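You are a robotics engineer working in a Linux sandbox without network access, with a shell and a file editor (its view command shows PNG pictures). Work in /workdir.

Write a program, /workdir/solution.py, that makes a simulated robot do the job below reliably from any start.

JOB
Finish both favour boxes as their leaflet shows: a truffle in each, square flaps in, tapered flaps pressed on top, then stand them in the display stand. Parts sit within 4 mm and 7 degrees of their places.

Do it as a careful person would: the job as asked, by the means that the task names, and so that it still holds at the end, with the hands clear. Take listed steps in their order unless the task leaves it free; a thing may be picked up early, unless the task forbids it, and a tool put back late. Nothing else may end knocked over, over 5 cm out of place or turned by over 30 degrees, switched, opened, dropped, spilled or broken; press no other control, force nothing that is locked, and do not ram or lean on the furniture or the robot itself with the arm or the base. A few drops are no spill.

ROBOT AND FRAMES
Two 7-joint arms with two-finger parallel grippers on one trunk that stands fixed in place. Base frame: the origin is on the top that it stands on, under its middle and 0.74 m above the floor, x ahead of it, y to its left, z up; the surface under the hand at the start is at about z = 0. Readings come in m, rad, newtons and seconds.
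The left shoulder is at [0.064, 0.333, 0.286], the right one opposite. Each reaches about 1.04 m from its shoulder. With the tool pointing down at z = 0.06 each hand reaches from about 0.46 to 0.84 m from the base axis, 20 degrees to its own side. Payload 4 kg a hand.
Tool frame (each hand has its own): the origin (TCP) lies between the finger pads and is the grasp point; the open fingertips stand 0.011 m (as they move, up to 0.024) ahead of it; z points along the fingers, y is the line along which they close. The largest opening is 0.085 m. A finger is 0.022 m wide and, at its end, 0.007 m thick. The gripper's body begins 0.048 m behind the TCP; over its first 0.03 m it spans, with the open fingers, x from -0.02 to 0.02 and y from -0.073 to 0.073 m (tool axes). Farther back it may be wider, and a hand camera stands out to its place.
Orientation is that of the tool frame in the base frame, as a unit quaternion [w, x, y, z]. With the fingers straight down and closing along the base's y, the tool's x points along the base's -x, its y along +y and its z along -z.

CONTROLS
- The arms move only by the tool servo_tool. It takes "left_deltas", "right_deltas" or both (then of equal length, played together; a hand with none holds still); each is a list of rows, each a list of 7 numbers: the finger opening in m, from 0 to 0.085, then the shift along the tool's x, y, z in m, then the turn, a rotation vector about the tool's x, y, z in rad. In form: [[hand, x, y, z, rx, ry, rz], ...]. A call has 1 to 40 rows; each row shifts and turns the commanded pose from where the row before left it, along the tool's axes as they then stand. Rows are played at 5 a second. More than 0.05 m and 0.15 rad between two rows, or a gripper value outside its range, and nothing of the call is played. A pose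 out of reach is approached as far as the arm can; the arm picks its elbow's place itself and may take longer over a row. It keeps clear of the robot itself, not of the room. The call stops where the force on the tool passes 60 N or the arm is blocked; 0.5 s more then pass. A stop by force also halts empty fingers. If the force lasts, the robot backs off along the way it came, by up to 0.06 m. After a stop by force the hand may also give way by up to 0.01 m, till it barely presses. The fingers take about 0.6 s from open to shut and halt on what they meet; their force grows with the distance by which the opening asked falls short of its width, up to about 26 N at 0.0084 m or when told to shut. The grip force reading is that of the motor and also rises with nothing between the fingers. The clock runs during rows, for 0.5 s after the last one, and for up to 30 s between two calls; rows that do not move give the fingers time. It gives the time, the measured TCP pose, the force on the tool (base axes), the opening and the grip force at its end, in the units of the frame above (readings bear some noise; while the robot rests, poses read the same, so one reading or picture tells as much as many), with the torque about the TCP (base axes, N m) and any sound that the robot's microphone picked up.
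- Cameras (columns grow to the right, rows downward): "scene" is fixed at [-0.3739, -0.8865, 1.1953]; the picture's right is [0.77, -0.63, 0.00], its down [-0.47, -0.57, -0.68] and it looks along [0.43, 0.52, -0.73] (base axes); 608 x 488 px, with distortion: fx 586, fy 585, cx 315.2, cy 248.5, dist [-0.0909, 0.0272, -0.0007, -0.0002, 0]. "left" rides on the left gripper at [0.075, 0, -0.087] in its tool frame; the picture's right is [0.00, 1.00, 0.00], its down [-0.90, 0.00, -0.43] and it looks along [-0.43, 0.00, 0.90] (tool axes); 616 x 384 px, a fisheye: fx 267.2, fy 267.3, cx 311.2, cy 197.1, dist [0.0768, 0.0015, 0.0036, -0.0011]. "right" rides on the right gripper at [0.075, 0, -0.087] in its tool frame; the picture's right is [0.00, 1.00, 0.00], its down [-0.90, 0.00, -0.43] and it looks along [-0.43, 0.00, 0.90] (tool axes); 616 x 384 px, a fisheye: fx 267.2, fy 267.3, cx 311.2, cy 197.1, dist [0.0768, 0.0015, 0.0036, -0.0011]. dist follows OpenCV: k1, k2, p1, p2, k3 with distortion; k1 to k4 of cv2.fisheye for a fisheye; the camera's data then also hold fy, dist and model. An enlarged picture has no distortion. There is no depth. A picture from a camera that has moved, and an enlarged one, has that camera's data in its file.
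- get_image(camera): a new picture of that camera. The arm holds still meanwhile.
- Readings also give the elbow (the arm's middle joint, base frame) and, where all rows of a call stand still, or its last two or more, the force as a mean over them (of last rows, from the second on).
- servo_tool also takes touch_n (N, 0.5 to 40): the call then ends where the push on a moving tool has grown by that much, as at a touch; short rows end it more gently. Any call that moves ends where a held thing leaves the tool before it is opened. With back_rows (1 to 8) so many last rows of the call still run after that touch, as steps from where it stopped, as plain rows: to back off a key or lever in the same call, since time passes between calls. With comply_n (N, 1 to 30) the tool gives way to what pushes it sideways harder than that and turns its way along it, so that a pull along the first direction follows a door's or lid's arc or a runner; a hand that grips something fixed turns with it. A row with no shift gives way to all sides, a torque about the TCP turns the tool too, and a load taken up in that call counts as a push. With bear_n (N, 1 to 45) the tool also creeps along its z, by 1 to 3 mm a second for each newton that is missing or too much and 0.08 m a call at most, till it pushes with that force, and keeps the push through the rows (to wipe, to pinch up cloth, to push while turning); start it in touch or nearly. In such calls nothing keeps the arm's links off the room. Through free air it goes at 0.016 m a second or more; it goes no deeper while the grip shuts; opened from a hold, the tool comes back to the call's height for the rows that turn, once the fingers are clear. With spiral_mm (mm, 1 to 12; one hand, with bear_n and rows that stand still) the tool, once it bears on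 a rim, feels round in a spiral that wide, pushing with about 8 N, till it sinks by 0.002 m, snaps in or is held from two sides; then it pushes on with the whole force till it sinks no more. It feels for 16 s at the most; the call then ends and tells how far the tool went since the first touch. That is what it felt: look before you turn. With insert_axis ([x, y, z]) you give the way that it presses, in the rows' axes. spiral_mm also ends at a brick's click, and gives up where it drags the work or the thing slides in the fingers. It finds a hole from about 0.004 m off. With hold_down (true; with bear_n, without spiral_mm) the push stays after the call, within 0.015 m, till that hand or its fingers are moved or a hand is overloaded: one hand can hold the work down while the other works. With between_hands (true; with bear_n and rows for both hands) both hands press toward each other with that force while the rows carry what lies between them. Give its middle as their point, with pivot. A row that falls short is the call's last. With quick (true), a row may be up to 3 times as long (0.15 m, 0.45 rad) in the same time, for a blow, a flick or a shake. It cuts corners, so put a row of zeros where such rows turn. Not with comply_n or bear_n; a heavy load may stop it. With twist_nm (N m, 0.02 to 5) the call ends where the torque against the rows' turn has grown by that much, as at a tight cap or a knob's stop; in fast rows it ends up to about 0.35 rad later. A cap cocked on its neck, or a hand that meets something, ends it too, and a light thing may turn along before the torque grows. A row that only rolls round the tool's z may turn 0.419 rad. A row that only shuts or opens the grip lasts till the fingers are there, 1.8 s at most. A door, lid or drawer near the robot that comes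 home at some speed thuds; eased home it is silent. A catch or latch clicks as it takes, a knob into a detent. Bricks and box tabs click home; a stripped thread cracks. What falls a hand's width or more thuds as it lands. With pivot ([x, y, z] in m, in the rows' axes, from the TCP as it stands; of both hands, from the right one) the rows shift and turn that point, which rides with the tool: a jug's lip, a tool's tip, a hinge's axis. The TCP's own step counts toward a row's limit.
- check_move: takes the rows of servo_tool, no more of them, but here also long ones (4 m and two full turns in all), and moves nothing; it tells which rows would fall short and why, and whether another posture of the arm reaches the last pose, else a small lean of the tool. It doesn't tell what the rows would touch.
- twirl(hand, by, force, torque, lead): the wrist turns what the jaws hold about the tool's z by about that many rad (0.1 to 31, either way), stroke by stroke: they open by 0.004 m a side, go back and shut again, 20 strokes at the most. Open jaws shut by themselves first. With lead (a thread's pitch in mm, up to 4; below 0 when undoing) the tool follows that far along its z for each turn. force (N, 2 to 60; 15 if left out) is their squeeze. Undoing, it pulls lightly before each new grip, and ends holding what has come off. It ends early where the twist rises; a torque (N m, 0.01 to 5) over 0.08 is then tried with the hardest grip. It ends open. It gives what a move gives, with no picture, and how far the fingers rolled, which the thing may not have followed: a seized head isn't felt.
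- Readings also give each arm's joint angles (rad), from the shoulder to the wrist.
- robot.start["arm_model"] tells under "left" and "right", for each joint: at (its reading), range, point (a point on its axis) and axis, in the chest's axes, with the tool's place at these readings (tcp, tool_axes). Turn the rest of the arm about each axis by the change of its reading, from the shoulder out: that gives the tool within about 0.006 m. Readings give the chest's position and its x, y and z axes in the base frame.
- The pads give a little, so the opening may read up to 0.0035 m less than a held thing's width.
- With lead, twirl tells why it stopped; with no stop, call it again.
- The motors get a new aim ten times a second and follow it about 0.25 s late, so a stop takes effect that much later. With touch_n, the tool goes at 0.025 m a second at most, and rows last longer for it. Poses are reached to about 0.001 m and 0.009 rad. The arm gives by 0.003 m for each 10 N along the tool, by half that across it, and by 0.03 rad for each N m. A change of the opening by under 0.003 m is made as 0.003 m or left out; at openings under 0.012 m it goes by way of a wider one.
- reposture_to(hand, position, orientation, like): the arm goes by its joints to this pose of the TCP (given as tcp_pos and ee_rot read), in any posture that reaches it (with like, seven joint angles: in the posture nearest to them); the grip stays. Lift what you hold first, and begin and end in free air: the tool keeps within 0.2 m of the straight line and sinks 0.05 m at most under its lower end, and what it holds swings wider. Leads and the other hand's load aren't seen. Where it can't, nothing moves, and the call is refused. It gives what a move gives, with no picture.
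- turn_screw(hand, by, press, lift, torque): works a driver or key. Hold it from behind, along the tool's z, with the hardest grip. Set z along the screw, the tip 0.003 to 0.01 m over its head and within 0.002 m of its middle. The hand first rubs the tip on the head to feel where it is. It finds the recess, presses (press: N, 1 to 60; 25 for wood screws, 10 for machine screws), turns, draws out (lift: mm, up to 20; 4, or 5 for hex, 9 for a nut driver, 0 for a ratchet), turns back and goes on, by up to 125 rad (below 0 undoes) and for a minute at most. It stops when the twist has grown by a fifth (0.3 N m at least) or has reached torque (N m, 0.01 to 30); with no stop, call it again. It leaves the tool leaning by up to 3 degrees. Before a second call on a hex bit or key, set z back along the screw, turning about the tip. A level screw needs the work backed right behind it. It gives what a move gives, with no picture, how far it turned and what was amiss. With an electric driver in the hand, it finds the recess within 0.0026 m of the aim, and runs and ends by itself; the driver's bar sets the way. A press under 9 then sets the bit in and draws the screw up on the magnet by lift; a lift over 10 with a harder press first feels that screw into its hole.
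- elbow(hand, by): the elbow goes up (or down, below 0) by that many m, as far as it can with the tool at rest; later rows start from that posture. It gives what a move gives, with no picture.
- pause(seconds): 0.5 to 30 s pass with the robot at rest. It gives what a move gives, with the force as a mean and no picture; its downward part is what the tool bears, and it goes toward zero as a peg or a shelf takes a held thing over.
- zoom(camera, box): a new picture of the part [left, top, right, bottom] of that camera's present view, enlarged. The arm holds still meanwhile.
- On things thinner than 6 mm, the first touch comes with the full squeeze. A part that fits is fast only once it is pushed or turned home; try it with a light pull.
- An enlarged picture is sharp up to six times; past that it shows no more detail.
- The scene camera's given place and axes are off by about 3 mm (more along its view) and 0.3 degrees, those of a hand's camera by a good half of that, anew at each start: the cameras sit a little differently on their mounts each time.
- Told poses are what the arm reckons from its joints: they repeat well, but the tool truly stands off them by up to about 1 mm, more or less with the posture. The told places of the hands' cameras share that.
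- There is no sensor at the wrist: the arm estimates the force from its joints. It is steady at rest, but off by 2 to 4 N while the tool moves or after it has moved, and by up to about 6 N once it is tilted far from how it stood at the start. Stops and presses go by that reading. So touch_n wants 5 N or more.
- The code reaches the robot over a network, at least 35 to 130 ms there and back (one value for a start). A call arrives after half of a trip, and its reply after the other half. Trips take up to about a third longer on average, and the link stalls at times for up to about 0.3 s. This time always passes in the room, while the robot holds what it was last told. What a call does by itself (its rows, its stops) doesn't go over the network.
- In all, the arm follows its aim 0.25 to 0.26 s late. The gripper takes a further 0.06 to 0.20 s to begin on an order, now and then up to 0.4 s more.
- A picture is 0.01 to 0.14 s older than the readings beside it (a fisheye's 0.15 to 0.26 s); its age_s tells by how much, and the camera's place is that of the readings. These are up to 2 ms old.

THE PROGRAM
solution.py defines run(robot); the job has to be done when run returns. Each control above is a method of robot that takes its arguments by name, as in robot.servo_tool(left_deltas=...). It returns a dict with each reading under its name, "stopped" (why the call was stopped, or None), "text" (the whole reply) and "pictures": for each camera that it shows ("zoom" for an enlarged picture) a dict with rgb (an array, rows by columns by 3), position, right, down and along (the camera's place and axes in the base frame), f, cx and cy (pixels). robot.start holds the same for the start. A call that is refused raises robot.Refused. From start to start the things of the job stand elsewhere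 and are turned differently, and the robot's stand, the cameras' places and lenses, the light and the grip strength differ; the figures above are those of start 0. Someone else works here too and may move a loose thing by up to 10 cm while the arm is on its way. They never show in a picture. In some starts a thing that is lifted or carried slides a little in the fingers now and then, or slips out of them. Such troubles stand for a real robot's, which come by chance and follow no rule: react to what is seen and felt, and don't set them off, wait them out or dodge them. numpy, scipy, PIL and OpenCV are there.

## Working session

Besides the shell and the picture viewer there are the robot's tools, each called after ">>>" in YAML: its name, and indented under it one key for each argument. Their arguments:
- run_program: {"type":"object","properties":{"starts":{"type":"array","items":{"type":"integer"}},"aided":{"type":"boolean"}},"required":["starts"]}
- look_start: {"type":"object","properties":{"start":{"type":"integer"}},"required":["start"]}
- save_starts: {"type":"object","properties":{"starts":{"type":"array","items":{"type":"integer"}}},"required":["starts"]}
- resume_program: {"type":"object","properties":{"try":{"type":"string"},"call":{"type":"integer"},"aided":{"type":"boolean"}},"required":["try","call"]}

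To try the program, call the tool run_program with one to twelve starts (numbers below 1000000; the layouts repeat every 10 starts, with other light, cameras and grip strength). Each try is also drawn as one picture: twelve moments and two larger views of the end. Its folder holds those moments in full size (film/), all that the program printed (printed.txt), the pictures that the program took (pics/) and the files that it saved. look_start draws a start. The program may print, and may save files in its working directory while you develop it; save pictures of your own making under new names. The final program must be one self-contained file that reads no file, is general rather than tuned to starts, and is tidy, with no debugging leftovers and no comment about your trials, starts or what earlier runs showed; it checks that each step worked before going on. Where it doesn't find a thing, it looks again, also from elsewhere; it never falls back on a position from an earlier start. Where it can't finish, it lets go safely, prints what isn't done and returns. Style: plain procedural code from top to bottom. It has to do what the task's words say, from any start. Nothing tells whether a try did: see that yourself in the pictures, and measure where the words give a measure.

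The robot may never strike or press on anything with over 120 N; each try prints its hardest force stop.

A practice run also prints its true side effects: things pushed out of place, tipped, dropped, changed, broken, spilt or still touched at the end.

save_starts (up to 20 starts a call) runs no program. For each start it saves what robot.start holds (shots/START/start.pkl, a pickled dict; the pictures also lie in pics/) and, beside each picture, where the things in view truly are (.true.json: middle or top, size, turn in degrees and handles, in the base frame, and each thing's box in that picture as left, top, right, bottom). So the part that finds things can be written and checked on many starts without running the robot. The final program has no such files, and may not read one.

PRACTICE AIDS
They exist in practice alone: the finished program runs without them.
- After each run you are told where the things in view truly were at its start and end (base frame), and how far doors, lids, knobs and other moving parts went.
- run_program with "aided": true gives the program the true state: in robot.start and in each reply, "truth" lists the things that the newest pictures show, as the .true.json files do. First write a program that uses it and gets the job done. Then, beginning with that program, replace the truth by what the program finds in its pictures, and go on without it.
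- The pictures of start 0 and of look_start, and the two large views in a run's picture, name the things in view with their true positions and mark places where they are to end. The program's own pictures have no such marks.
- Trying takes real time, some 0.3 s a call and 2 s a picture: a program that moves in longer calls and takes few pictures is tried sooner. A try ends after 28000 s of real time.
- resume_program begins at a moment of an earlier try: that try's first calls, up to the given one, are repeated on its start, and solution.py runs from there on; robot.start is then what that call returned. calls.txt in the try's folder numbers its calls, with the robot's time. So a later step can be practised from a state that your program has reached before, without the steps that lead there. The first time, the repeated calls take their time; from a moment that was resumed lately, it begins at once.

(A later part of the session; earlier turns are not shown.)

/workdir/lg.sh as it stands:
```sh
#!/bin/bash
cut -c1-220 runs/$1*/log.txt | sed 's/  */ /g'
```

>>> run_program:
  starts: [2,0]
  aided: true

```text
start 2: the program ran to its end; ended at 314 s after 179 calls; force stops 0; side effects: none; picture: runs/012_start2/film.png
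truly, at the start (base frame, m): display stand middle [0.249, -0.17, 0.011], turned -91.0 degrees; favour box middle [0.122, 0.191, 0.07], turned -94.0 degrees; wrapped truffle middle [0.117, -0.179, 0.015], turned -80.0 degrees; favour box middle [0.113, 0.061, 0.07], turned -94.0 degrees; wrapped truffle middle [0.118, -0.231, 0.015], turned -156.0 degrees; favour box leaflet middle [0.44, -0.027, 0.133], turned -89.0 degrees; second favour box back square flap middle [0.13, 0.044, 0.143], turned to 6.0 degrees (shut 90.0, open 6.0); second favour box back tapered flap middle [0.136, 0.079, 0.143], turned to -15.0 degrees (shut 90.0, open -15.0); second favour box front tapered flap middle [0.093, 0.042, 0.144], turned to -16.0 degrees (shut 90.0, open -16.0); second favour box front square flap middle [0.099, 0.079, 0.144], turned to 5.0 degrees (shut 90.0, open 5.0); first favour box back square flap middle [0.139, 0.173, 0.143], turned to 6.0 degrees (shut 90.0, open 6.0); first favour box back tapered flap middle [0.145, 0.209, 0.143], turned to -15.0 degrees (shut 90.0, open -15.0); first favour box front tapered flap middle [0.102, 0.172, 0.144], turned to -16.0 degrees (shut 90.0, open -16.0); folded cream t-shirt middle [0.312, -0.655, 0.031], turned -89.0 degrees; first favour box front square flap middle [0.108, 0.208, 0.144], turned to 5.0 degrees (shut 90.0, open 5.0); folded cream t-shirt middle [0.315, -0.651, 0.01], turned -91.0 degrees
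truly, at the end (base frame, m): display stand middle [0.249, -0.17, 0.011], turned -91.0 degrees; favour box middle [0.25, -0.106, 0.073], turned 89.0 degrees; favour box middle [0.248, -0.236, 0.073], turned 89.0 degrees; folded cream t-shirt middle [0.312, -0.655, 0.031], turned -89.0 degrees; folded cream t-shirt middle [0.315, -0.651, 0.01], turned -91.0 degrees
truly, parts that move: second favour box back square flap turns from 90 (shut) to 6 (open) degrees: 6 at the start, 6 to 90.2 on the way, 89.6 at the end; second favour box back tapered flap turns from 90 (shut) to -15 (open) degrees: -15 at the start, -16.7 to 90.4 on the way, 89.7 at the end; second favour box front tapered flap turns from 90 (shut) to -16 (open) degrees: -16 at the start, -16 to 90.5 on the way, 89.7 at the end; second favour box front square flap turns from 90 (shut) to 5 (open) degrees: 5 at the start, 5 to 91 on the way, 90.7 at the end; first favour box back square flap turns from 90 (shut) to 6 (open) degrees: 6 at the start, 6 to 91 on the way, 90.7 at the end; first favour box back tapered flap turns from 90 (shut) to -15 (open) degrees: -15 at the start, -16.5 to 90.5 on the way, 89.7 at the end; first favour box front tapered flap turns from 90 (shut) to -16 (open) degrees: -16 at the start, -16 to 90.3 on the way, 89.7 at the end; first favour box front square flap turns from 90 (shut) to 5 (open) degrees: 5 at the start, 5 to 90.2 on the way, 89.6 at the end
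Trying again: the left hand stopped short (stopped in row 8 (left hand): the force on the tool changed by as much as was asked; the commanded pose now lies on the row's line, as far along as the tool got).
Both boxes are filled, closed and standing in the stand.

start 0: the program ran to its end; ended at 143 s after 67 calls; force stops 0; side effects: none; picture: runs/012_start0/film.png
truly, at the start (base frame, m): display stand middle [0.209, -0.188, 0.011], turned -84.0 degrees; favour box middle [0.11, 0.181, 0.07], turned -87.0 degrees; wrapped truffle middle [0.079, -0.161, 0.015], turned -96.0 degrees; favour box middle [0.116, 0.051, 0.07], turned -87.0 degrees; wrapped truffle middle [0.041, -0.249, 0.015], turned 18.0 degrees; folded cream t-shirt middle [0.312, -0.655, 0.031], turned -89.0 degrees; folded cream t-shirt middle [0.315, -0.651, 0.01], turned -91.0 degrees; favour box leaflet middle [0.412, 0.061, 0.133], turned -89.0 degrees; second favour box back square flap middle [0.135, 0.035, 0.143], turned to 6.0 degrees (shut 90.0, open 6.0); second favour box back tapered flap middle [0.136, 0.072, 0.143], turned to -15.0 degrees (shut 90.0, open -15.0); second favour box front tapered flap middle [0.098, 0.03, 0.144], turned to -16.0 degrees (shut 90.0, open -16.0); second favour box front square flap middle [0.1, 0.067, 0.144], turned to 5.0 degrees (shut 90.0, open 5.0); first favour box back square flap middle [0.129, 0.165, 0.143], turned to 6.0 degrees (shut 90.0, open 6.0); first favour box front tapered flap middle [0.093, 0.16, 0.144], turned to -16.0 degrees (shut 90.0, open -16.0); first favour box back tapered flap middle [0.131, 0.202, 0.143], turned to -15.0 degrees (shut 90.0, open -15.0); first favour box front square flap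 middle [0.094, 0.197, 0.144], turned to 5.0 degrees (shut 90.0, open 5.0)
truly, at the end (base frame, m): display stand middle [0.209, -0.188, 0.011], turned -84.0 degrees; favour box middle [0.108, 0.181, 0.07], turned -88.0 degrees; favour box middle [0.116, 0.051, 0.07], turned -87.0 degrees; wrapped truffle middle [0.041, -0.249, 0.015], turned 18.0 degrees; second favour box front tapered flap middle [0.098, 0.03, 0.144], turned to -16.0 degrees (shut 90.0, open -16.0); second favour box back square flap middle [0.135, 0.035, 0.143], turned to 6.0 degrees (shut 90.0, open 6.0); second favour box front square flap middle [0.1, 0.067, 0.144], turned to 5.0 degrees (shut 90.0, open 5.0); second favour box back tapered flap middle [0.136, 0.072, 0.143], turned to -15.0 degrees (shut 90.0, open -15.0); truffle tray middle [0.059, -0.193, 0.006], turned -84.0 degrees; first favour box front tapered flap middle [0.089, 0.16, 0.143], turned to -16.0 degrees (shut 90.0, open -16.0); first favour box back square flap middle [0.125, 0.165, 0.144], turned to 6.0 degrees (shut 90.0, open 6.0); box cradle middle [0.112, 0.116, 0.029], turned -87.0 degrees; folded cream t-shirt middle [0.312, -0.655, 0.031], turned -89.0 degrees; first favour box front square flap middle [0.091, 0.197, 0.144], turned to 5.0 degrees (shut 90.0, open 5.0); first favour box back tapered flap middle [0.128, 0.202, 0.143], turned to -17.4 degrees (shut 90.0, open -15.0); folded cream t-shirt middle [0.315, -0.651, 0.01], turned -91.0 degrees
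truly, parts that move: second favour box back square flap turns from 90 (shut) to 6 (open) degrees: 6 at the start, 6 to 6 on the way, 6 at the end; second favour box back tapered flap turns from 90 (shut) to -15 (open) degrees: -15 at the start, -15 to -15 on the way, -15 at the end; second favour box front tapered flap turns from 90 (shut) to -16 (open) degrees: -16 at the start, -16 to -16 on the way, -16 at the end; second favour box front square flap turns from 90 (shut) to 5 (open) degrees: 5 at the start, 5 to 5 on the way, 5 at the end; first favour box back square flap turns from 90 (shut) to 6 (open) degrees: 6 at the start, 6 to 6 on the way, 6 at the end; first favour box front tapered flap turns from 90 (shut) to -16 (open) degrees: -16 at the start, -16 to -16 on the way, -16 at the end; first favour box back tapered flap turns from 90 (shut) to -15 (open) degrees: -15 at the start, -17.4 to -15 on the way, -17.4 at the end; first favour box front square flap turns from 90 (shut) to 5 (open) degrees: 5 at the start, 5 to 5 on the way, 5 at the end
Trying again: the truffle is no longer in its place.
Trying again: the truffle is out of reach.
Trying again: the truffle is out of reach.
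Trying again: the truffle is out of reach.
Trying again: the truffle is out of reach.
Trying again: the truffle is out of reach.
thers, tray = pinch_truffle(bot, boxes)
                                   ~~~~~~~~~~~~~^^^^^^^^^^^^
  File "solution.py", line 998, in g
    r=f(*a,**k)
  File "solution.py", line 694, in pinch_truffle
    raise Trouble("the truffle is out of reach")
<run_path>.Trouble: the truffle is out of reach
```

```bash
cd /workdir && wc -l p1.py p0.py p2.py && ./lg.sh 012_start2 | cut -c1-190
```

```text
  408 p1.py
   35 p0.py
  501 p2.py
  944 total
1 t2 r [ 337. -390.5 379.5] F [ 0.3 0. -0.4] w85.3 g0 [-2.2 -0.6 -1. 1.7 -0.5 1.8 -2. ]
2 t7 r [ 219.6 -650.3 349.9] F [-0.3 0.3 -0.5] w85.3 g0 [-0.8 0.1 0.3 1.6 -0. 1.4 -0.4]
3 t8 l [334.9 -29.6 379.9] F [0.8 0.2 0.2] w85.3 g0 [ 0.9 0.3 -0. 1.2 0. 1.6 2.2]
4 t12 l [319.5 419.6 379.9] F [ 1. -0.8 0.1] w85.3 g0 [-0.1 -0.1 0.2 1.7 0. 1.5 1.9]
5 t17 l [240. 110.7 299.6] F [ 1.2 -1.5 1.7] w85.3 g0 [ 0.3 -0. -0.5 1.9 -0. 1.3 2.1]
 box 1 open 0.82 337 [121.9 191.3 130.3] [ 7.4 6.2 -12.6 -16.8] err base [-1.6 0.8 -0.7] mouth [-0.2 0.6 -0.7] roll -0.9 [5.0, 6.0, -16.0, -15.0]
 box 2 open 0.80 453 [113.4 62.3 129.8] [ 8.1 6.1 -14.5 -14.2] err base [-0.8 1.3 -1.2] mouth [-0.5 1.3 -1.2] roll -1.2 [5.0, 6.0, -16.0, -15.0]
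9 t26 l [123.1 43. 205.6] F [ 0.7 -1.8 -0.2] w85.3 g0 [ 0.7 0.2 -0.7 2.1 0.1 0.9 -0.6]
 box 3 open 0.91 483 [114. 61.8 130.5] [ 5.3 6.8 -15.4 -14.6] err base [-0.3 0.8 -0.5] mouth [ 0.7 0.5 -0.5] roll -0.7 [5.0, 6.0, -16.0, -15.0]
11 t32 l [188.9 62.2 205.2] F [-2.4 -3.3 -0.7] w85.3 g0 [ 0.2 0.3 -1.1 2.1 0.3 1. 1.5]
 box 4 open 1.00 699 [114. 62.8 129.1] [ 5.9 5.8 -17.7 -14.2] err base [-0.2 1.8 -1.9] mouth [ 2.1 1.7 -2. ] roll -0.5 [5.0, 6.0, -16.0, -15.0]
 fit 4 calibrate 0.95 [113.5 62.2 129.1] -93.9 err base [-0.8 1.2 -1.9] mouth [ 0.5 0.6 -2. ] roll -0.6 [5.0, 6.0, -16.0, -15.0]
 calib left [-0.1 -0.1 0.1]
13 t35 l [196.7 191.9 204.9] F [-0.3 -0.3 -0.3] w35.6 g0 [-0.2 -0.2 -0.8 2.3 -0.2 1. 2.5]
 box 5 open 1.00 703 [123.3 192.7 129. ] [ 6. 5.9 -17.6 -14.1] err base [-0.2 2.2 -2. ] mouth [ 2.1 2.1 -2. ] roll -0.6 [5.0, 6.0, -16.0, -15.0]
15 t40 l [ 130.1 -129.6 220.6] F [ 0. -1.4 -1.4] w35.6 g0 [ 1. 0.5 -0.6 1.6 0.3 1.2 -0.1]
 truffles 6 [[117.0, -179.0, 15.0], [118.0, -231.0, 15.0]] true [[0.117, -0.179, 0.015], [0.118, -0.231, 0.015]]
18 t44 l [ 116.8 -178.3 131.6] F [ 1.3 -1.7 0.4] w35.6 g0 [ 1. 0.8 -0.8 1.5 0.6 1.1 0.9]
19 t46 l [ 117.1 -178.4 91.7] F [ 0.4 -1.1 1.5] w35.6 g0 [ 1. 0.9 -0.8 1.6 0.7 1. 0.9]
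 truffles 7 [[117.0, -178.0, 15.0]] true [[0.117, -0.179, 0.015], [0.118, -0.231, 0.015]]
21 t48 l [ 117. -178.1 55.8] F [ 0.2 -2. 0.5] w35.6 g0 [ 1. 0.9 -0.8 1.6 0.7 0.9 0.8]
 truffles 8 [[117.0, -178.0, 15.0]] true [[0.117, -0.179, 0.015], [0.118, -0.231, 0.015]]
23 t51 l [ 116. -177.1 31.7] F [ 0. -0.4 1.6] w35.6 g0 [ 1. 1. -0.7 1.6 0.8 0.9 0.8]
24 t52 l [ 115.7 -177.1 31.9] F [ 1.6 -1.9 0.6] w24.8 g18 [ 1. 1. -0.7 1.6 0.8 0.9 0.8]
 pinch depth 8.0
25 t54 l [ 116.6 -177. 132.4] F [-1.2 0.5 -2.2] w24.8 g16 [ 1. 0.8 -0.8 1.5 0.7 1.1 0.9]
26 t59 l [133.2 173.3 205.3] F [-0.3 1.1 1.5] w24.0 g19 [ 0.5 -0.2 -0.5 2.4 -0.1 1. -0.1]
 box 9 open 0.89 311 [123. 191.8 130.9] [ 4.5 7.9 -14.5 -13.6] err base [-0.5 1.3 -0.1] mouth [ 0.6 1.1 -0.2] roll -0.9 [5.0, 6.0, -16.0, -15.0]
29 t61 l [122.5 191.8 207.5] F [ 0.3 -1.8 -0.2] w24.0 g19 [ 0.5 -0.3 -0.4 2.4 -0.1 1. -0. ]
30 t63 l [122.9 192.7 167.6] F [0.7 0.9 1.3] w24.0 g20 [ 0.5 -0.2 -0.5 2.5 -0.1 0.8 -0.1]
31 t64 l [122.9 192.7 167.6] F [0.7 1. 1.5] w31.6 g0 [ 0.5 -0.2 -0.5 2.5 -0.1 0.8 -0.1]
32 t66 l [123.2 192.8 207.4] F [-1. -0.4 -0.8] w31.6 g0 [ 0.5 -0.3 -0.4 2.4 -0.1 1. -0. ]
33 t71 l [198.3 192.1 205.1] F [ 0.1 0.5 -2.1] w36.4 g0 [ 0.8 -0.1 0. 2.3 0. 0.9 2.2]
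 box 10 open 0.81 324 [116.2 192.5 130.3] [ 8.4 5.5 -17.2 -14.9] err base [-0.8 1.2 -0.7] mouth [-3.6 1.4 -0.8] roll 0.1 [5.0, 6.0, -16.0, -16.5]
35 t73 l [189. 63. 205.2] F [-0.7 -1.2 -0.9] w36.4 g0 [ 1. 0.1 -0.1 2.1 0. 0.9 1.8]
 box 11 open 1.00 695 [114.2 63. 129.1] [ 6. 5.8 -17.7 -14.2] err base [-0. 2. -1.9] mouth [ 2.3 1.9 -1.9] roll -0.4 [5.0, 6.0, -16.0, -15.0]
37 t78 l [ 129.9 -129.8 220.2] F [-0.4 0. 0.8] w36.4 g0 [ 1.4 0.4 0. 1.6 -0. 1.1 0.2]
 truffles 12 [[118.0, -231.0, 15.0]] true [[0.118, 0.193, 0.072], [0.118, -0.231, 0.015]]
40 t81 l [ 163. -185. 114.4] F [0.6 0.3 0.2] w36.4 g0 [ 0.6 0.8 -0.6 1.8 -0.4 0.5 1.6]
41 t83 l [ 147.1 -200.7 81.9] F [0.7 0. 0.8] w36.4 g0 [ 0.7 0.8 -0.6 1.8 -0.4 0.4 1.6]
 truffles 13 [[117.0, -230.0, 15.0]] true [[0.118, 0.193, 0.072], [0.118, -0.231, 0.015]]
43 t86 l [ 132.1 -215.4 52.2] F [ 0.6 -0.1 -0.1] w36.4 g0 [ 0.8 0.9 -0.6 1.8 -0.4 0.4 1.6]
 truffles 14 [[117.0, -230.0, 15.0]] true [[0.118, 0.193, 0.072], [0.118, -0.231, 0.015]]
45 t88 l [ 122.3 -224. 33. ] F [-0.5 -1.7 0.6] w36.4 g0 [ 0.8 1. -0.6 1.8 -0.4 0.3 1.6]
46 t89 l [ 122.6 -224.4 33.2] F [ 0.4 -0.7 -0.4] w24.8 g18 [ 0.8 1. -0.6 1.8 -0.4 0.3 1.6]
 pinch depth 6.0
47 t91 l [ 163. -184.2 114.9] F [ 0.4 -1.9 -0.5] w24.8 g18 [ 0.6 0.8 -0.6 1.8 -0.4 0.5 1.6]
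48 t96 l [124.3 42.8 206.4] F [ 0.6 -0.5 1. ] w24.8 g17 [ 1.2 0.1 -0.2 2.1 0. 0.9 -0.5]
 box 15 open 0.89 318 [114. 61.8 131. ] [ 4.7 7.4 -14.6 -13.6] err base [-0.3 0.8 -0. ] mouth [ 0.8 0.5 -0. ] roll -0.8 [5.0, 6.0, -16.0, -15.0]
51 t98 l [114.5 62.5 208.1] F [ 0.2 -1.7 0.1] w24.8 g18 [ 1.2 0.1 -0.2 2.2 0. 0.9 -0.5]
52 t100 l [114.3 62.2 168.5] F [0.9 0.1 2.1] w24.8 g18 [ 1.2 0.1 -0.2 2.2 0. 0.8 -0.5]
53 t101 l [114.3 62.2 168.5] F [0.9 0.1 2.1] w31.6 g0 [ 1.2 0.1 -0.2 2.2 0. 0.8 -0.5]
54 t102 l [114.3 62.2 208.1] F [ 0.2 1. -0.1] w31.6 g0 [ 1.2 0.1 -0.2 2.2 0. 0.9 -0.5]
55 t108 l [189.1 61.5 205.7] F [-1.4 -0.9 1. ] w36.4 g0 [ 0.9 0.1 -0.2 2.1 0. 0.9 1.8]
 box 16 open 0.98 677 [115.6 62.8 129.3] [ 6. 6.5 -17.8 -15.2] err base [-0.1 2.1 -1.7] mouth [ 3.5 1.9 -1.8] roll 0.4 [5.0, 6.0, -16.0, -16.7]
57 t114 l [320.4 420.6 380. ] F [-1.7 -1.8 -0.3] w36.4 g0 [ 0.5 -0.1 0.7 1.7 0.1 1.5 1.8]
58 t119 r [113.1 62.4 199.2] F [-1.1 0.6 0.4] w85.3 g0 [ 1.1 0.4 -0.5 1.8 0.2 1. -2.5]
 box 17 open 0.89 426 [116.1 60.8 129.8] [ 5.8 7.5 -14.7 -16. ] err base [ 0.4 0.1 -1.2] mouth [ 1.5 -0.2 -1.3] roll 0.1 [5.0, 6.0, -16.0, -16.7]
60 t124 r [114.4 60.8 198.9] F [ 0.2 -0.2 0.9] w85.3 g0 [ 0.8 0.5 -0.9 1.8 0.4 1.1 -1.1]
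 box 18 open 0.80 307 [115.3 59. 130.3] [ 8.9 5.5 -14.2 -15.1] err base [-0.4 -1.7 -0.7] mouth [ 0.5 -1.6 -0.7] roll -0.2 [5.0, 6.0, -16.0, -16.7]
 fit 18 calibrate 0.88 [116.4 59.5 130.1] -94.3 err base [ 0.6 -1.2 -0.9] mouth [ 1.8 -1.4 -1. ] roll -0.2 [5.0, 6.0, -16.0, -16.7]
 calib right [ 1.5 0.7 -1.9]
62 t126 r [113.6 58.8 199.2] F [-0.1 0.3 1. ] w85.3 g0 [ 0.8 0.5 -0.9 1.8 0.4 1.1 -1.1]
 box 19 open 0.87 355 [116.3 59.6 130. ] [ 7.1 5.6 -18.4 -15.5] err base [ 0.5 -1.2 -1. ] mouth [ 1.6 -1.1 -1.1] roll -0.2 [5.0, 6.0, -16.0, -16.7]
64 t128 r [114.3 58.9 186.1] F [0.5 0. 1. ] w64.0 g0 [ 0.8 0.5 -0.9 1.8 0.4 1. -1.2]
65 t130 r [114.5 59.2 151.4] F [-0.6 0.1 0. ] w64.0 g0 [ 0.8 0.6 -0.9 1.9 0.5 0.9 -1.2]
66 t131 r [114.4 58.9 152.7] F [0.5 0.5 0.3] w55.2 g0 [ 0.8 0.5 -0.9 1.9 0.5 0.9 -1.2]
67 t132 r [114.4 58.9 155.1] F [ 0.7 0. -0.2] w45.2 g0 [ 0.8 0.5 -0.9 1.9 0.5 0.9 -1.2]
68 t134 r [114.5 59.1 156.1] F [ 0. -0.1 0. ] w35.2 g1 [ 0.8 0.5 -0.9 1.9 0.5 0.9 -1.2]
69 t135 r [113.5 59.2 153.5] F [-0.6 -1.2 7.8] w35.6 g1 [ 0.8 0.5 -0.9 1.9 0.5 0.9 -1.2] heard: click, click
70 t137 r [114.1 59.4 192.3] F [ 0.1 -0.2 -1.2] w35.2 g0 [ 0.8 0.5 -0.9 1.8 0.4 1. -1.2]
71 t141 r [113.6 59.2 199.7] F [-0.4 0.4 -0.2] w85.3 g0 [ 1.1 0.4 -0.5 1.8 0.2 1. -2.5]
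 box 20 squares in 0.94 546 [115.6 57.8 130.5] [ 89.3 88. -15. -17.2] err base [ 0.6 -1.7 -0.5] mouth [ 0.9 -1.9 -0.5] roll -0.1 [89.8, 88.7, -16.0, -16.7]
73 t146 r [113.4 192.2 199.4] F [-0.4 -0.3 0.2] w85.3 g0 [ 1. 0.7 -0.8 1.4 0.5 1.3 -1.2]
 box 21 open 0.88 378 [117.7 189.8 130.1] [ 7.5 5.5 -18.2 -15.8] err base [ 0.7 -1.5 -0.9] mouth [ 1.5 -1.4 -0.8] roll 0.5 [5.0, 6.0, -16.0, -16.5]
75 t148 r [115.1 189.1 186.1] F [ 0.4 -0.6 -0.2] w64.3 g0 [ 1. 0.8 -0.8 1.4 0.6 1.2 -1.2]
76 t150 r [115. 189.1 150.7] F [ 0.2 0.4 -0.1] w64.3 g0 [ 1. 0.8 -0.8 1.4 0.6 1.2 -1.2]
77 t152 r [115.1 188.8 152.8] F [ 0.5 0.1 -0.5] w55.2 g0 [ 1. 0.8 -0.8 1.4 0.6 1.2 -1.2]
78 t153 r [115. 188.9 154.9] F [ 0.3 -0.7 -1. ] w45.6 g0 [ 1. 0.8 -0.8 1.4 0.6 1.2 -1.2]
79 t154 r [114.8 189.1 156. ] F [ 0.8 -0.4 -0.8] w35.6 g0 [ 1. 0.8 -0.8 1.4 0.6 1.2 -1.2]
80 t156 r [115.9 189.5 153.4] F [ 1.6 -1.7 6.8] w36.0 g2 [ 1. 0.8 -0.8 1.4 0.6 1.2 -1.2] heard: click, click
81 t158 r [115.2 189.3 191.8] F [-0.5 0. -1.2] w35.6 g0 [ 1. 0.8 -0.8 1.4 0.5 1.3 -1.2]
82 t162 r [115.2 189.4 199.7] F [ 1. -0.4 0.7] w85.3 g0 [ 1.2 0.6 -0.4 1.4 0.3 1.2 -2.5]
 box 22 squares in 0.95 546 [117.3 191. 130.6] [ 89.9 87. -15.7 -16.2] err base [ 0.8 -1.5 -0.4] mouth [ 0.5 -1.7 -0.4] roll -0.8 [88.7, 89.9, -16.0, -16.4]
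84 t164 r [115.2 191.1 199.8] F [-0.4 0.3 0.4] w85.3 g0 [ 1.2 0.6 -0.4 1.4 0.3 1.2 -2.5]
 box 23 squares in 0.95 545 [117.4 191. 130.6] [ 89.9 87. -15.6 -16.3] err base [ 0.9 -1.5 -0.4] mouth [ 0.6 -1.8 -0.4] roll -0.8 [88.7, 89.9, -16.0, -16.4]
86 t165 r [114.6 190.8 181.6] F [-0.1 -0.3 0.6] w80.4 g0 [ 1.2 0.7 -0.4 1.4 0.3 1.1 -2.5]
87 t168 r [114.8 190.8 147.5] F [ 0.5 -1.1 0.1] w80.4 g0 [ 1.2 0.7 -0.4 1.4 0.3 1.1 -2.6]
88 t169 r [114.7 190.7 152. ] F [ 0.9 -0.1 0.3] w67.2 g0 [ 1.2 0.7 -0.4 1.4 0.3 1.1 -2.6]
89 t170 r [115.1 190.5 154.7] F [ 1. -1.1 0.7] w52.0 g0 [ 1.2 0.7 -0.4 1.4 0.3 1.1 -2.5]
90 t171 r [115.2 190.7 157.3] F [1.2 0. 1.5] w38.4 g0 [ 1.2 0.7 -0.4 1.4 0.3 1.1 -2.5]
91 t173 r [115.2 190.4 158.7] F [0.9 0.3 1. ] w15.9 g0 [ 1.2 0.7 -0.4 1.4 0.3 1.1 -2.5]
92 t175 r [115.1 191.2 154.7] F [ 0.8 -1.1 6.7] w15.9 g0 [ 1.2 0.7 -0.4 1.4 0.3 1.1 -2.6] heard: click, click
93 t177 r [114.4 190.6 192.9] F [-0.4 -0.2 -0.9] w15.9 g0 [ 1.2 0.7 -0.5 1.4 0.3 1.2 -2.5]
94 t178 r [114.7 191. 199.2] F [0.5 0.6 0.1] w85.3 g0 [ 1.2 0.6 -0.4 1.4 0.3 1.2 -2.5]
 box 24 closed 0.88 301 [117.9 190.8 131.3] [] err base [ 0.9 -1.7 0.3] mouth [ 0.4 -1.9 0.2] roll 0.7 [89.6, 90.7, 89.6, 89.6]
96 t181 r [113.8 57.9 200.3] F [0.1 0.4 0.6] w85.3 g0 [ 1.1 0.4 -0.5 1.8 0.2 1. -2.5]
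 box 25 squares in 0.94 540 [115.9 57.8 130.5] [ 89.5 88.1 -15.1 -17. ] err base [ 0.6 -1.5 -0.5] mouth [ 0.7 -1.6 -0.5] roll -0.2 [90.0, 88.8, -16.0, -16.6]
98 t182 r [113.7 57.7 181.6] F [-0.4 -0.7 0. ] w80.4 g0 [ 1.1 0.4 -0.5 1.9 0.2 0.9 -2.5]
99 t185 r [113.6 56.9 147.9] F [ 0.8 0.1 -0.5] w80.4 g0 [ 1.1 0.4 -0.5 1.9 0.3 0.8 -2.6]
100 t186 r [114.3 57.3 151.1] F [ 0.8 0.5 -0.2] w67.2 g0 [ 1.1 0.4 -0.5 1.9 0.3 0.9 -2.6]
101 t187 r [113.5 57.4 154.8] F [0.8 0.2 0.9] w53.2 g0 [ 1.1 0.4 -0.5 1.9 0.3 0.9 -2.5]
102 t188 r [113.8 57.5 157. ] F [ 0.1 -0.5 0.8] w40.8 g1 [ 1.1 0.4 -0.5 1.9 0.3 0.9 -2.5]
103 t189 r [113.7 57.5 159.4] F [-0.9 -0.4 -0.3] w15.6 g0 [ 1.1 0.4 -0.5 1.9 0.3 0.9 -2.5]
104 t191 r [113.9 57.8 154.8] F [-0.4 -1.2 9. ] w15.6 g0 [ 1.1 0.4 -0.5 1.9 0.3 0.9 -2.5] heard: click, click
105 t193 r [113.5 57.3 192.8] F [-0.5 -0.7 -0.9] w15.6 g0 [ 1.1 0.4 -0.5 1.8 0.2 1. -2.5]
106 t195 r [114. 57.5 199.2] F [-0.3 0.2 0.2] w85.3 g0 [ 1.1 0.4 -0.5 1.8 0.2 1. -2.5]
 box 26 closed 0.93 334 [113.4 57.7 131.2] [] err base [ 0.4 -1.8 -0.1] mouth [ 1.2 -2. -0.1] roll -0.5 [90.7, 89.6, 89.6, 89.6]
108 t197 r [111.2 57.2 199.2] F [ 0.3 -0.4 0. ] w85.3 g0 [ 1.1 0.4 -0.5 1.8 0.2 1. -2.5]
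 box 27 closed 0.94 345 [113.2 57.7 131. ] [] err base [ 0.2 -1.8 -0.2] mouth [ 0.9 -2. -0.3] roll -0.4 [90.7, 89.6, 89.6, 89.6]
110 t201 r [111.2 57. 125.7] F [-0.1 -0.3 -1. ] w70.4 g0 [ 1.1 0.5 -0.4 1.9 0.3 0.8 -2.6]
111 t203 r [111.5 57. 126. ] F [-0.1 -0.9 1.2] w52.8 g15 [ 1.1 0.5 -0.4 1.9 0.3 0.8 -2.6]
112 t205 r [111.3 56.8 158.1] F [-0.1 0. -1.4] w52.8 g15 [ 1.1 0.4 -0.5 1.9 0.3 0.9 -2.6]
113 t206 r [111.8 57.7 277.7] F [-0.2 -1. -0.6] w52.8 g16 [ 1. 0.3 -0.5 1.7 0.1 1.2 -2.4]
 held 28 right [-1.2 -0.9 -4. ] [-0.3 -0.4 -0.5] match 0.86 err base [ 0.8 0.5 -0.9] mouth [ 1.1 -0.8 -0.8] roll -0.1 [90.7, 89.6, 89.6, 89.6]
115 t212 r [318.9 -25.8 458.7] F [ 2.6 -0.1 -1.8] w52.8 g15 [ 0.2 0.3 0.3 2.4 -1.6 1.8 0.3]
116 t216 l [321.3 159.7 469.6] F [ 2. -3.2 0.5] w40.4 g0 [-0.3 0.3 0.3 2.3 -1.2 2. 2.7]
 held 29 right [-0.6 -0.7 -4.3] [-0.3 -0.5 -0.6] match 0.84 err base [ 0. -0.5 0.8] mouth [ 1. -0.4 0.4] roll -0.8 [90.7, 89.6, 89.6, 89.6]
 fit 30 pass_box 0.79 [319.4 -29.9 457.7] -97.9 err base [ 0.4 -0.2 -0.1] mouth [-0.1 -0. -1.1] roll -1.5 [90.7, 89.6, 89.6, 89.6]
119 t217 l [318.8 129.9 468.9] F [ 1.8 -0.3 0.6] w30.4 g0 [-0.3 0.3 0.1 2.3 -1.3 2. 2.7]
120 t219 l [318.8 100.9 474.9] F [ 1.7 -2.7 1.5] w30.4 g0 [-0.3 0.3 0. 2.4 -1.4 1.9 2.7]
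121 t220 l [318.7 100.8 474.8] F [ 1.1 -3.5 0.6] w1.2 g19 [-0.3 0.3 0. 2.4 -1.4 1.9 2.6]
122 t222 r [319. -25.8 458.4] F [ 1.8 -0.2 -3.1] w80.0 g0 [ 0.2 0.3 0.3 2.4 -1.6 1.8 0.3]
123 t223 r [318.5 -85. 448.1] F [ 2.1 -0.8 -2. ] w80.0 g0 [-0. 0.3 0.3 2.4 -1.4 1.9 0.4]
124 t229 r [ 220.2 -649.6 351.2] F [-0.4 -0.3 -0.2] w80.0 g0 [-0.5 0.1 0.7 1.6 -0.1 1.4 -0.4]
125 t232 l [230.7 -19.8 329.3] F [1.1 0.7 0.5] w1.2 g19 [ 0.1 0. -0.9 1.8 -0.2 1. 0.7]
127 t234 l [ 248.9 -192.1 202.1] F [ 1.2 -0.8 0.4] w1.2 g19 [ 0.7 0.6 -0.7 1.6 0.3 0.7 0.1]
 held 32 left [-44.5 0.8 126.7] [0.1 1.2 0.4] match 0.95 err base [-0.3 1.3 -2.9] mouth [-1.2 -0.2 -2.9] roll 0.2 [90.7, 89.6, 89.6, 89.6]
 fit 33 well_in 0.59 [ 247.2 -234.5 11. ] -91.1 [([0.249, -0.17, 0.011], -91.0)]
130 t236 l [ 249.1 -204.8 169.8] F [-0.4 -0.6 1.5] w1.2 g18 [ 0.7 0.6 -0.6 1.7 0.4 0.6 0.1]
 held 34 left [-44.4 0.9 127. ] [0.2 1.1 0.5] match 0.96 err base [-0.8 1.2 -3.2] mouth [-1.3 0. -3.2] roll 0.6 [90.7, 89.6, 89.6, 89.6]
 fit 35 well_in 0.55 [ 247. -234.5 11. ] -91.0 [([0.249, -0.17, 0.011], -91.0)]
133 t238 l [ 249.4 -229.5 165. ] F [ 0.3 -0.2 1. ] w1.2 g19 [ 0.8 0.7 -0.6 1.6 0.4 0.7 0.1]
 MOVED favour box [0.249, -0.235, 0.095] 89.0 -> [0.248, -0.235, 0.073] 89.0 0
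134 t240 l [ 249. -230.1 143.1] F [ 0.2 -1.6 3.3] w1.2 g19 [ 0.8 0.7 -0.6 1.6 0.4 0.6 0.1]
135 t241 l [ 248.8 -229.8 141.8] F [-0.2 0. -1.6] w30.0 g0 [ 0.8 0.7 -0.6 1.6 0.4 0.6 0.1]
136 t243 l [ 249.6 -229.6 199.2] F [-0.7 -1.5 0.5] w30.0 g0 [ 0.8 0.6 -0.7 1.5 0.4 0.7 0.1]
 fit 36 check_seated 0.94 [ 247.7 -234.5 10.3] -91.5 err base [-0.3 1.5 -1.5] mouth [-0.1 1.1 -1.5] roll 0.1 [90.7, 89.6, 89.7, 89.7]
138 t248 l [320.9 420.7 379.8] F [-0.2 0.1 -0.9] w30.0 g0 [-0.3 -0.1 0. 1.7 0. 1.5 1.9]
139 t254 r [115.1 189.7 198.8] F [-0.3 -0.7 -0.2] w84.8 g0 [ 1.2 0.6 -0.4 1.4 0.2 1.2 -2.5]
 box 37 closed 0.89 307 [118.1 190.6 131.1] [] err base [ 1.1 -1.9 0.1] mouth [ 0.7 -2.1 0.1] roll 0.7 [89.6, 90.8, 89.6, 89.6]
141 t258 r [115.3 189. 124.6] F [-0.7 -0.1 -0.2] w70.0 g0 [ 1.2 0.7 -0.4 1.5 0.3 1. -2.5]
142 t260 r [116.4 189. 126.5] F [1.7 1.7 2. ] w53.6 g24 [ 1.2 0.7 -0.4 1.5 0.3 1. -2.5]
143 t262 r [115.2 189.1 156.6] F [ 0.6 -1.6 -0.7] w52.8 g14 [ 1.2 0.7 -0.4 1.4 0.3 1.1 -2.5]
144 t264 r [116. 189.6 277.5] F [ 0.6 -0.5 -0.9] w52.8 g15 [ 1.2 0.6 -0.4 1.2 0.2 1.4 -2.5]
 held 38 right [-0.7 -0.1 -4.2] [-2.8 -0. -0.3] match 0.84 err base [ 0.6 0.7 -1. ] mouth [ 0.8 -0.1 -1. ] roll -1.3 [89.6, 90.8, 89.6, 89.6]
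146 t270 r [318.4 -26.3 458.5] F [ 2.2 -1.8 -2.7] w52.8 g15 [ 0.2 0.3 0.3 2.4 -1.6 1.8 0.3]
147 t274 l [321.2 159.7 469.6] F [ 1.5 -1. -0.1] w40.0 g0 [-0.5 0.3 0. 2.3 -1.2 2. 2.6]
 held 39 right [-0.6 0.4 -4.6] [-3. -0.2 -0.5] match 0.79 err base [-0.1 -0.4 0.8] mouth [ 0.7 -0.4 0.1] roll -0.3 [89.6, 90.7, 89.6, 89.6]
 fit 40 pass_box 0.75 [318.2 -31.4 457.1] -94.1 err base [ 0.2 -0.9 0.1] mouth [-0.4 -0.6 -1.8] roll -0.8 [89.6, 90.7, 89.6, 89.6]
150 t275 l [325.9 129.3 468.4] F [ 1.2 -1.7 0.7] w30.0 g0 [-0.4 0.3 -0.1 2.3 -1.3 1.9 2.6]
151 t277 l [324.8 99.4 473.6] F [ 1.3 -2.9 -1. ] w30.0 g0 [-0.4 0.3 -0.1 2.3 -1.4 1.8 2.6]
152 t278 l [324.5 99.3 473.5] F [ 0.9 -3.5 -0.4] w1.2 g19 [-0.4 0.3 -0.1 2.3 -1.4 1.8 2.6]
153 t280 r [318.9 -26.3 458.4] F [ 3.3 -0.8 -1.9] w80.0 g0 [ 0.2 0.3 0.3 2.4 -1.6 1.8 0.3]
154 t281 r [319. -85.8 448.3] F [ 2.7 -0.3 -2.9] w80.0 g0 [-0. 0.3 0.2 2.4 -1.4 1.9 0.4]
155 t286 r [ 221.1 -650.4 352.4] F [ 0. 1.3 -0.1] w80.0 g0 [-0.5 0.1 0.7 1.6 -0.1 1.4 -0.4]
156 t290 l [231.1 -19. 329.6] F [-0.8 -0.6 0.1] w1.2 g19 [-0.1 0. -1. 1.8 -0.2 1. 0.7]
158 t292 l [251.5 -61. 201.4] F [ 1.2 -1.1 -0.2] w1.2 g18 [ 0.3 0.4 -0.9 2. 0.2 0.6 0.3]
 held 42 left [-44.3 1.2 126.9] [0.2 1.6 0.5] match 0.94 err base [-0.7 1.8 -3.7] mouth [-1.6 0.8 -3.7] roll 0.2 [89.6, 90.7, 89.6, 89.6]
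 fit 43 well_in 0.53 [ 249.6 -104.5 11. ] -91.1 [([0.249, -0.17, 0.011], -91.0)]
161 t293 l [252.7 -72.2 169.7] F [ 1. -1.9 -1.9] w1.2 g18 [ 0.4 0.4 -0.8 2. 0.3 0.5 0.3]
 held 44 left [-43.8 1.2 126.6] [0.2 1.5 0.6] match 0.95 err base [-0.7 1.7 -3.4] mouth [-1.4 1.2 -3.4] roll -0.3 [89.6, 90.7, 89.6, 89.6]
 fit 45 well_in 0.51 [ 249.4 -104.5 11. ] -91.0 [([0.249, -0.17, 0.011], -91.0)]
164 t295 l [252.4 -97.6 164.4] F [ 0.2 0. -1.1] w1.2 g18 [ 0.5 0.5 -0.7 2. 0.3 0.5 0.3]
 MOVED favour box [0.252, -0.105, 0.095] 89.0 -> [0.252, -0.104, 0.073] 89.0 1
165 t297 l [252.3 -97.4 142.4] F [ 0.2 -1.8 1.7] w1.2 g19 [ 0.5 0.5 -0.7 2. 0.3 0.4 0.2] stopped in row 8 (left hand): the force on the tool changed by as much as was asked; the commanded po
PRINT Trying again: the left hand stopped short (stopped in row 8 (left hand): the force on the tool changed by as much as was asked; the commanded pose now lies on the row's line, as far al
166 t299 l [230. -19.8 329.6] F [-0.4 -1.8 0.6] w1.2 g19 [-0.1 0. -1.1 1.8 -0.2 1. 0.7]
168 t301 l [251.9 -62.6 201.9] F [ 1.1 -0.2 0.8] w1.2 g19 [ 0.3 0.4 -0.9 2. 0.2 0.6 0.3]
 held 47 left [-43.9 1. 126.8] [0.2 1.5 0.4] match 0.94 err base [-0.7 1.5 -3.5] mouth [-1. 0.2 -3.6] roll 0.4 [89.6, 90.7, 89.6, 89.6]
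 fit 48 well_in 0.55 [ 249.6 -104.6 11. ] -91.1 [([0.249, -0.17, 0.011], -91.0)]
171 t303 l [251.3 -73.5 169.8] F [-0.4 -1.9 1.2] w1.2 g18 [ 0.4 0.4 -0.8 2. 0.3 0.5 0.3]
 held 49 left [-43.7 0.9 126.5] [0.3 1.6 0.6] match 0.95 err base [-0.6 1.6 -3.1] mouth [-1.7 0.9 -3.1] roll -0.0 [89.6, 90.7, 89.6, 89.6]
 fit 50 well_in 0.48 [ 249.6 -104.7 11. ] -91.0 [([0.249, -0.17, 0.011], -91.0)]
174 t304 l [251.3 -98.8 164.7] F [-0.9 -1.7 0.7] w1.2 g19 [ 0.5 0.5 -0.7 2. 0.3 0.5 0.2]
 MOVED favour box [0.251, -0.105, 0.095] 89.0 -> [0.25, -0.106, 0.073] 89.0 1
175 t306 l [250.9 -98.9 142.2] F [ 0.1 -1.3 2.1] w1.2 g19 [ 0.5 0.5 -0.7 2. 0.4 0.4 0.2]
176 t308 l [250.8 -99.1 141.1] F [ 1. -1. -0.7] w30.0 g0 [ 0.5 0.5 -0.7 2. 0.4 0.4 0.2]
177 t310 l [251.1 -99.1 200.1] F [ 0.1 -1.5 -0.1] w30.0 g0 [ 0.4 0.4 -0.8 1.9 0.3 0.6 0.3]
 fit 51 check_seated 0.92 [ 249.3 -104.4 10.2] -91.6 err base [-1.2 1.6 -1.5] mouth [-0.6 0.8 -1.5] roll -0.8 [89.6, 90.7, 89.7, 89.7]
179 t314 l [319.9 420.5 379.7] F [0.9 0.7 0.9] w30.0 g0 [-0.4 -0.1 -0.1 1.7 -0. 1.5 1.9]
PRINT Both boxes are filled, closed and standing in the stand.
```

```bash
cd /workdir && ./lg.sh 012_start0 | cut -c1-190 | sed -n '24,400p' | awk '!/check/ || ++n<6' | head -70; grep -c check runs/012_start0/log.txt
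```

```text
22 t56 l [185.8 180.9 204.5] F [-1.3 1.2 0.5] w36.4 g0 [ 0.3 -0.1 -0.5 2.3 -0.1 0.9 2.2]
 box 8 open 0.98 608 [111.2 180.6 129.1] [ 6. 6.6 -17.6 -13.6] err base [-0. 0.1 -1.9] mouth [ 3.5 0.2 -2. ] roll 0.1 [5.0, 6.0, -16.0, -15.0]
24 t61 l [ 129.1 -129.3 219. ] F [-0.7 0.9 -0.6] w36.4 g0 [ 1.2 0.5 -0.3 1.6 0.2 1.1 0. ]
 truffles 9 [[49.0, -206.0, 15.0], [40.0, -251.0, 15.0]] true [[0.05, -0.203, 0.015], [0.041, -0.249, 0.015]]
27 t66 l [ 74.7 -190.1 127.6] F [-0.6 1.2 -0.8] w36.4 g0 [ 1.4 0.6 0.1 1.6 -0.4 0.8 -1.7]
28 t68 l [ 65.6 -194.6 88.5] F [-1.7 0.6 1.2] w36.4 g0 [ 1.4 0.7 0. 1.7 -0.4 0.7 -1.6]
 truffles 10 [[42.0, -248.0, 15.0], [49.0, -205.0, 15.0]] true [[0.05, -0.203, 0.015], [0.041, -0.249, 0.015]]
30 t71 l [ 57.6 -199.3 54. ] F [-1.2 1.8 -0.9] w36.4 g0 [ 1.4 0.8 0. 1.7 -0.4 0.7 -1.6]
 truffles 11 [[49.0, -205.0, 15.0]] true [[0.05, -0.203, 0.015], [0.041, -0.249, 0.015]]
32 t74 l [ 52.6 -200.8 30.9] F [-1.3 0.9 0.3] w36.4 g0 [ 1.4 0.8 0. 1.7 -0.4 0.6 -1.6]
33 t75 l [ 52.7 -200.9 31. ] F [-1.3 1. 0.3] w24.4 g18 [ 1.4 0.8 0. 1.7 -0.4 0.6 -1.6]
 pinch depth 7.0
34 t77 l [ 75.1 -188.3 127.3] F [-2.7 0.9 0. ] w24.4 g18 [ 1.4 0.6 0.1 1.6 -0.4 0.8 -1.6]
35 t81 l [122. 161.2 204.8] F [ 0. 1. -0.6] w24.4 g18 [ 1.2 -0.2 0. 2.4 0. 0.9 -0.5]
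 box 12 open 0.91 355 [111.3 179.4 130.5] [ 3.8 7.7 -14.9 -14.1] err base [ 0. -1.1 -0.5] mouth [ 2.5 -1. -0.5] roll -1.0 [5.0, 6.0, -16.0, -15.0]
38 t83 l [112.2 180.3 206.2] F [ 1.2 0.2 -0.2] w24.4 g18 [ 1.3 -0.2 0. 2.4 0. 1. -0.5]
39 t85 l [112. 180.5 166.7] F [ 0.4 -0.1 0.1] w24.4 g17 [ 1.3 -0.1 0. 2.5 0. 0.8 -0.5]
40 t87 l [112. 180.5 166.7] F [0.4 0. 0.3] w30.7 g0 [ 1.3 -0.1 0. 2.5 0. 0.8 -0.5]
41 t88 l [112.2 180.3 206.3] F [ 0.2 0.1 -0.1] w30.7 g0 [ 1.3 -0.2 0. 2.4 0. 1. -0.5]
42 t94 l [187. 179.9 204.7] F [-1.4 0.7 0.4] w36.0 g0 [ 1.6 -0.2 0.6 2.4 0.1 0.9 1.9]
 box 13 open 0.92 476 [107.9 179.6 129.7] [ 9.2 5.1 -16.9 -16.2] err base [-0.3 -1.4 -1.3] mouth [-2.3 -1.4 -1.3] roll 0.7 [5.0, 6.0, -16.0, -17.4]
44 t96 l [190.9 48.8 204.1] F [-0.7 0.6 0.5] w36.0 g0 [ 1.7 0.2 0.7 2.1 -0.1 0.9 2. ]
 box 14 open 1.00 707 [116.3 50.4 129. ] [ 6. 5.9 -17.7 -14. ] err base [-0.7 -0.6 -2. ] mouth [ 1.5 -0.5 -2. ] roll 0.9 [5.0, 6.0, -16.0, -15.0]
46 t101 l [ 129.6 -128.5 219.3] F [-0.5 1.5 -0.3] w36.0 g0 [ 2. 0.5 0.8 1.6 -0.4 1.2 0.5]
 truffles 15 [[40.0, -251.0, 15.0]] true [[0.108, 0.183, 0.073], [0.041, -0.249, 0.015]]
PRINT Trying again: the truffle is out of reach.
48 t105 l [191.7 51.2 204.2] F [-0.3 0. 1.6] w36.0 g0 [ 1.7 0.1 0.6 2.1 -0.1 0.9 2. ]
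 box 16 open 0.97 665 [116.7 50.3 129.5] [ 6. 6.7 -18. -13.4] err base [-0.3 -0.7 -1.5] mouth [ 3.8 -0.5 -1.5] roll 1.1 [5.0, 6.0, -16.0, -15.0]
50 t109 l [ 129.5 -129.1 219.6] F [ 0.3 2.1 -0.6] w36.0 g0 [ 2. 0.5 0.9 1.6 -0.4 1.2 0.6]
 truffles 17 [[40.0, -251.0, 15.0]] true [[0.108, 0.183, 0.073], [0.041, -0.249, 0.015]]
PRINT Trying again: the truffle is out of reach.
52 t113 l [191.8 51.8 204.1] F [-0.8 0.2 -0.5] w36.0 g0 [ 1.7 0.1 0.6 2.1 -0.1 0.9 2. ]
 box 18 open 0.99 687 [116.5 50.2 129.3] [ 5.9 6.5 -17.8 -13.8] err base [-0.5 -0.8 -1.7] mouth [ 3.3 -0.7 -1.7] roll 1.0 [5.0, 6.0, -16.0, -15.0]
54 t118 l [ 129.7 -129. 219. ] F [-0.5 1. -1.4] w36.0 g0 [ 2. 0.5 0.8 1.6 -0.4 1.2 0.6]
 truffles 19 [[40.0, -251.0, 15.0]] true [[0.108, 0.183, 0.073], [0.041, -0.249, 0.015]]
PRINT Trying again: the truffle is out of reach.
56 t122 l [191.8 51.2 204. ] F [-0.6 0.4 0.5] w36.0 g0 [ 1.7 0.1 0.6 2.1 -0.1 0.9 2. ]
 box 20 open 0.99 677 [116.7 50.4 129.1] [ 5.9 6.5 -17.9 -13.7] err base [-0.3 -0.6 -1.9] mouth [ 3.1 -0.5 -1.9] roll 1.0 [5.0, 6.0, -16.0, -15.0]
58 t126 l [ 129.9 -129. 219.3] F [-0.9 0.7 0.3] w36.0 g0 [ 2. 0.5 0.8 1.6 -0.4 1.2 0.6]
 truffles 21 [[40.0, -251.0, 15.0]] true [[0.108, 0.183, 0.073], [0.041, -0.249, 0.015]]
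PRINT Trying again: the truffle is out of reach.
60 t130 l [191.3 51.2 204.8] F [0.7 0.4 1.1] w36.0 g0 [ 1.7 0.1 0.6 2.1 -0.1 0.9 2. ]
 box 22 open 0.99 682 [116.5 50.4 129.2] [ 6. 6.3 -17.9 -14. ] err base [-0.5 -0.6 -1.8] mouth [ 2.9 -0.5 -1.8] roll 1.0 [5.0, 6.0, -16.0, -15.0]
62 t134 l [ 129. -128.6 219.4] F [-0.7 -0.1 -0.7] w36.0 g0 [ 2. 0.5 0.8 1.6 -0.4 1.2 0.5]
 truffles 23 [[40.0, -251.0, 15.0]] true [[0.108, 0.183, 0.073], [0.041, -0.249, 0.015]]
PRINT Trying again: the truffle is out of reach.
64 t138 l [191.2 51.7 204.6] F [-1.2 1.1 -0.2] w36.0 g0 [ 1.7 0.1 0.6 2.1 -0.1 0.9 2. ]
 box 24 open 0.97 667 [116.6 50.4 129.5] [ 6. 6.8 -17.9 -13.3] err base [-0.4 -0.6 -1.5] mouth [ 4. -0.5 -1.6] roll 1.1 [5.0, 6.0, -16.0, -15.0]
66 t143 l [ 129.1 -129.3 219.3] F [-0.3 1.6 0.7] w36.0 g0 [ 2. 0.5 0.8 1.6 -0.4 1.2 0.5]
 truffles 25 [[40.0, -251.0, 15.0]] true [[0.108, 0.183, 0.073], [0.041, -0.249, 0.015]]
Traceback (most recent call last):
 File "solution.py", line 1020, in run
 try: _run(Spy(robot))
 ~~~~^^^^^^^^^^^^
 File "solution.py", line 930, in run
 with_retries(fill, bot, boxes, index, tries=6)
 ~~~~~~~~~~~~^^^^^^^^^^^^^^^^^^^^^^^^^^^^^^^^^^
 File "solution.py", line 572, in with_retries
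 return step(bot, *arguments)
 File "solution.py", line 752, in fill
 pick_truffle(bot, boxes)
 ~~~~~~~~~~~~^^^^^^^^^^^^
 File "solution.py", line 715, in pick_truffle
 depth, truffle, others, tray = pinch_truffle(bot, boxes)
 ~~~~~~~~~~~~~^^^^^^^^^^^^
 File "solution.py", line 998, in g
 r=f(*a,**k)
 File "solution.py", line 694, in pinch_truffle
 raise Trouble("the truffle is out of reach")
<run_path>.Trouble: the truffle is out of reach
0
```

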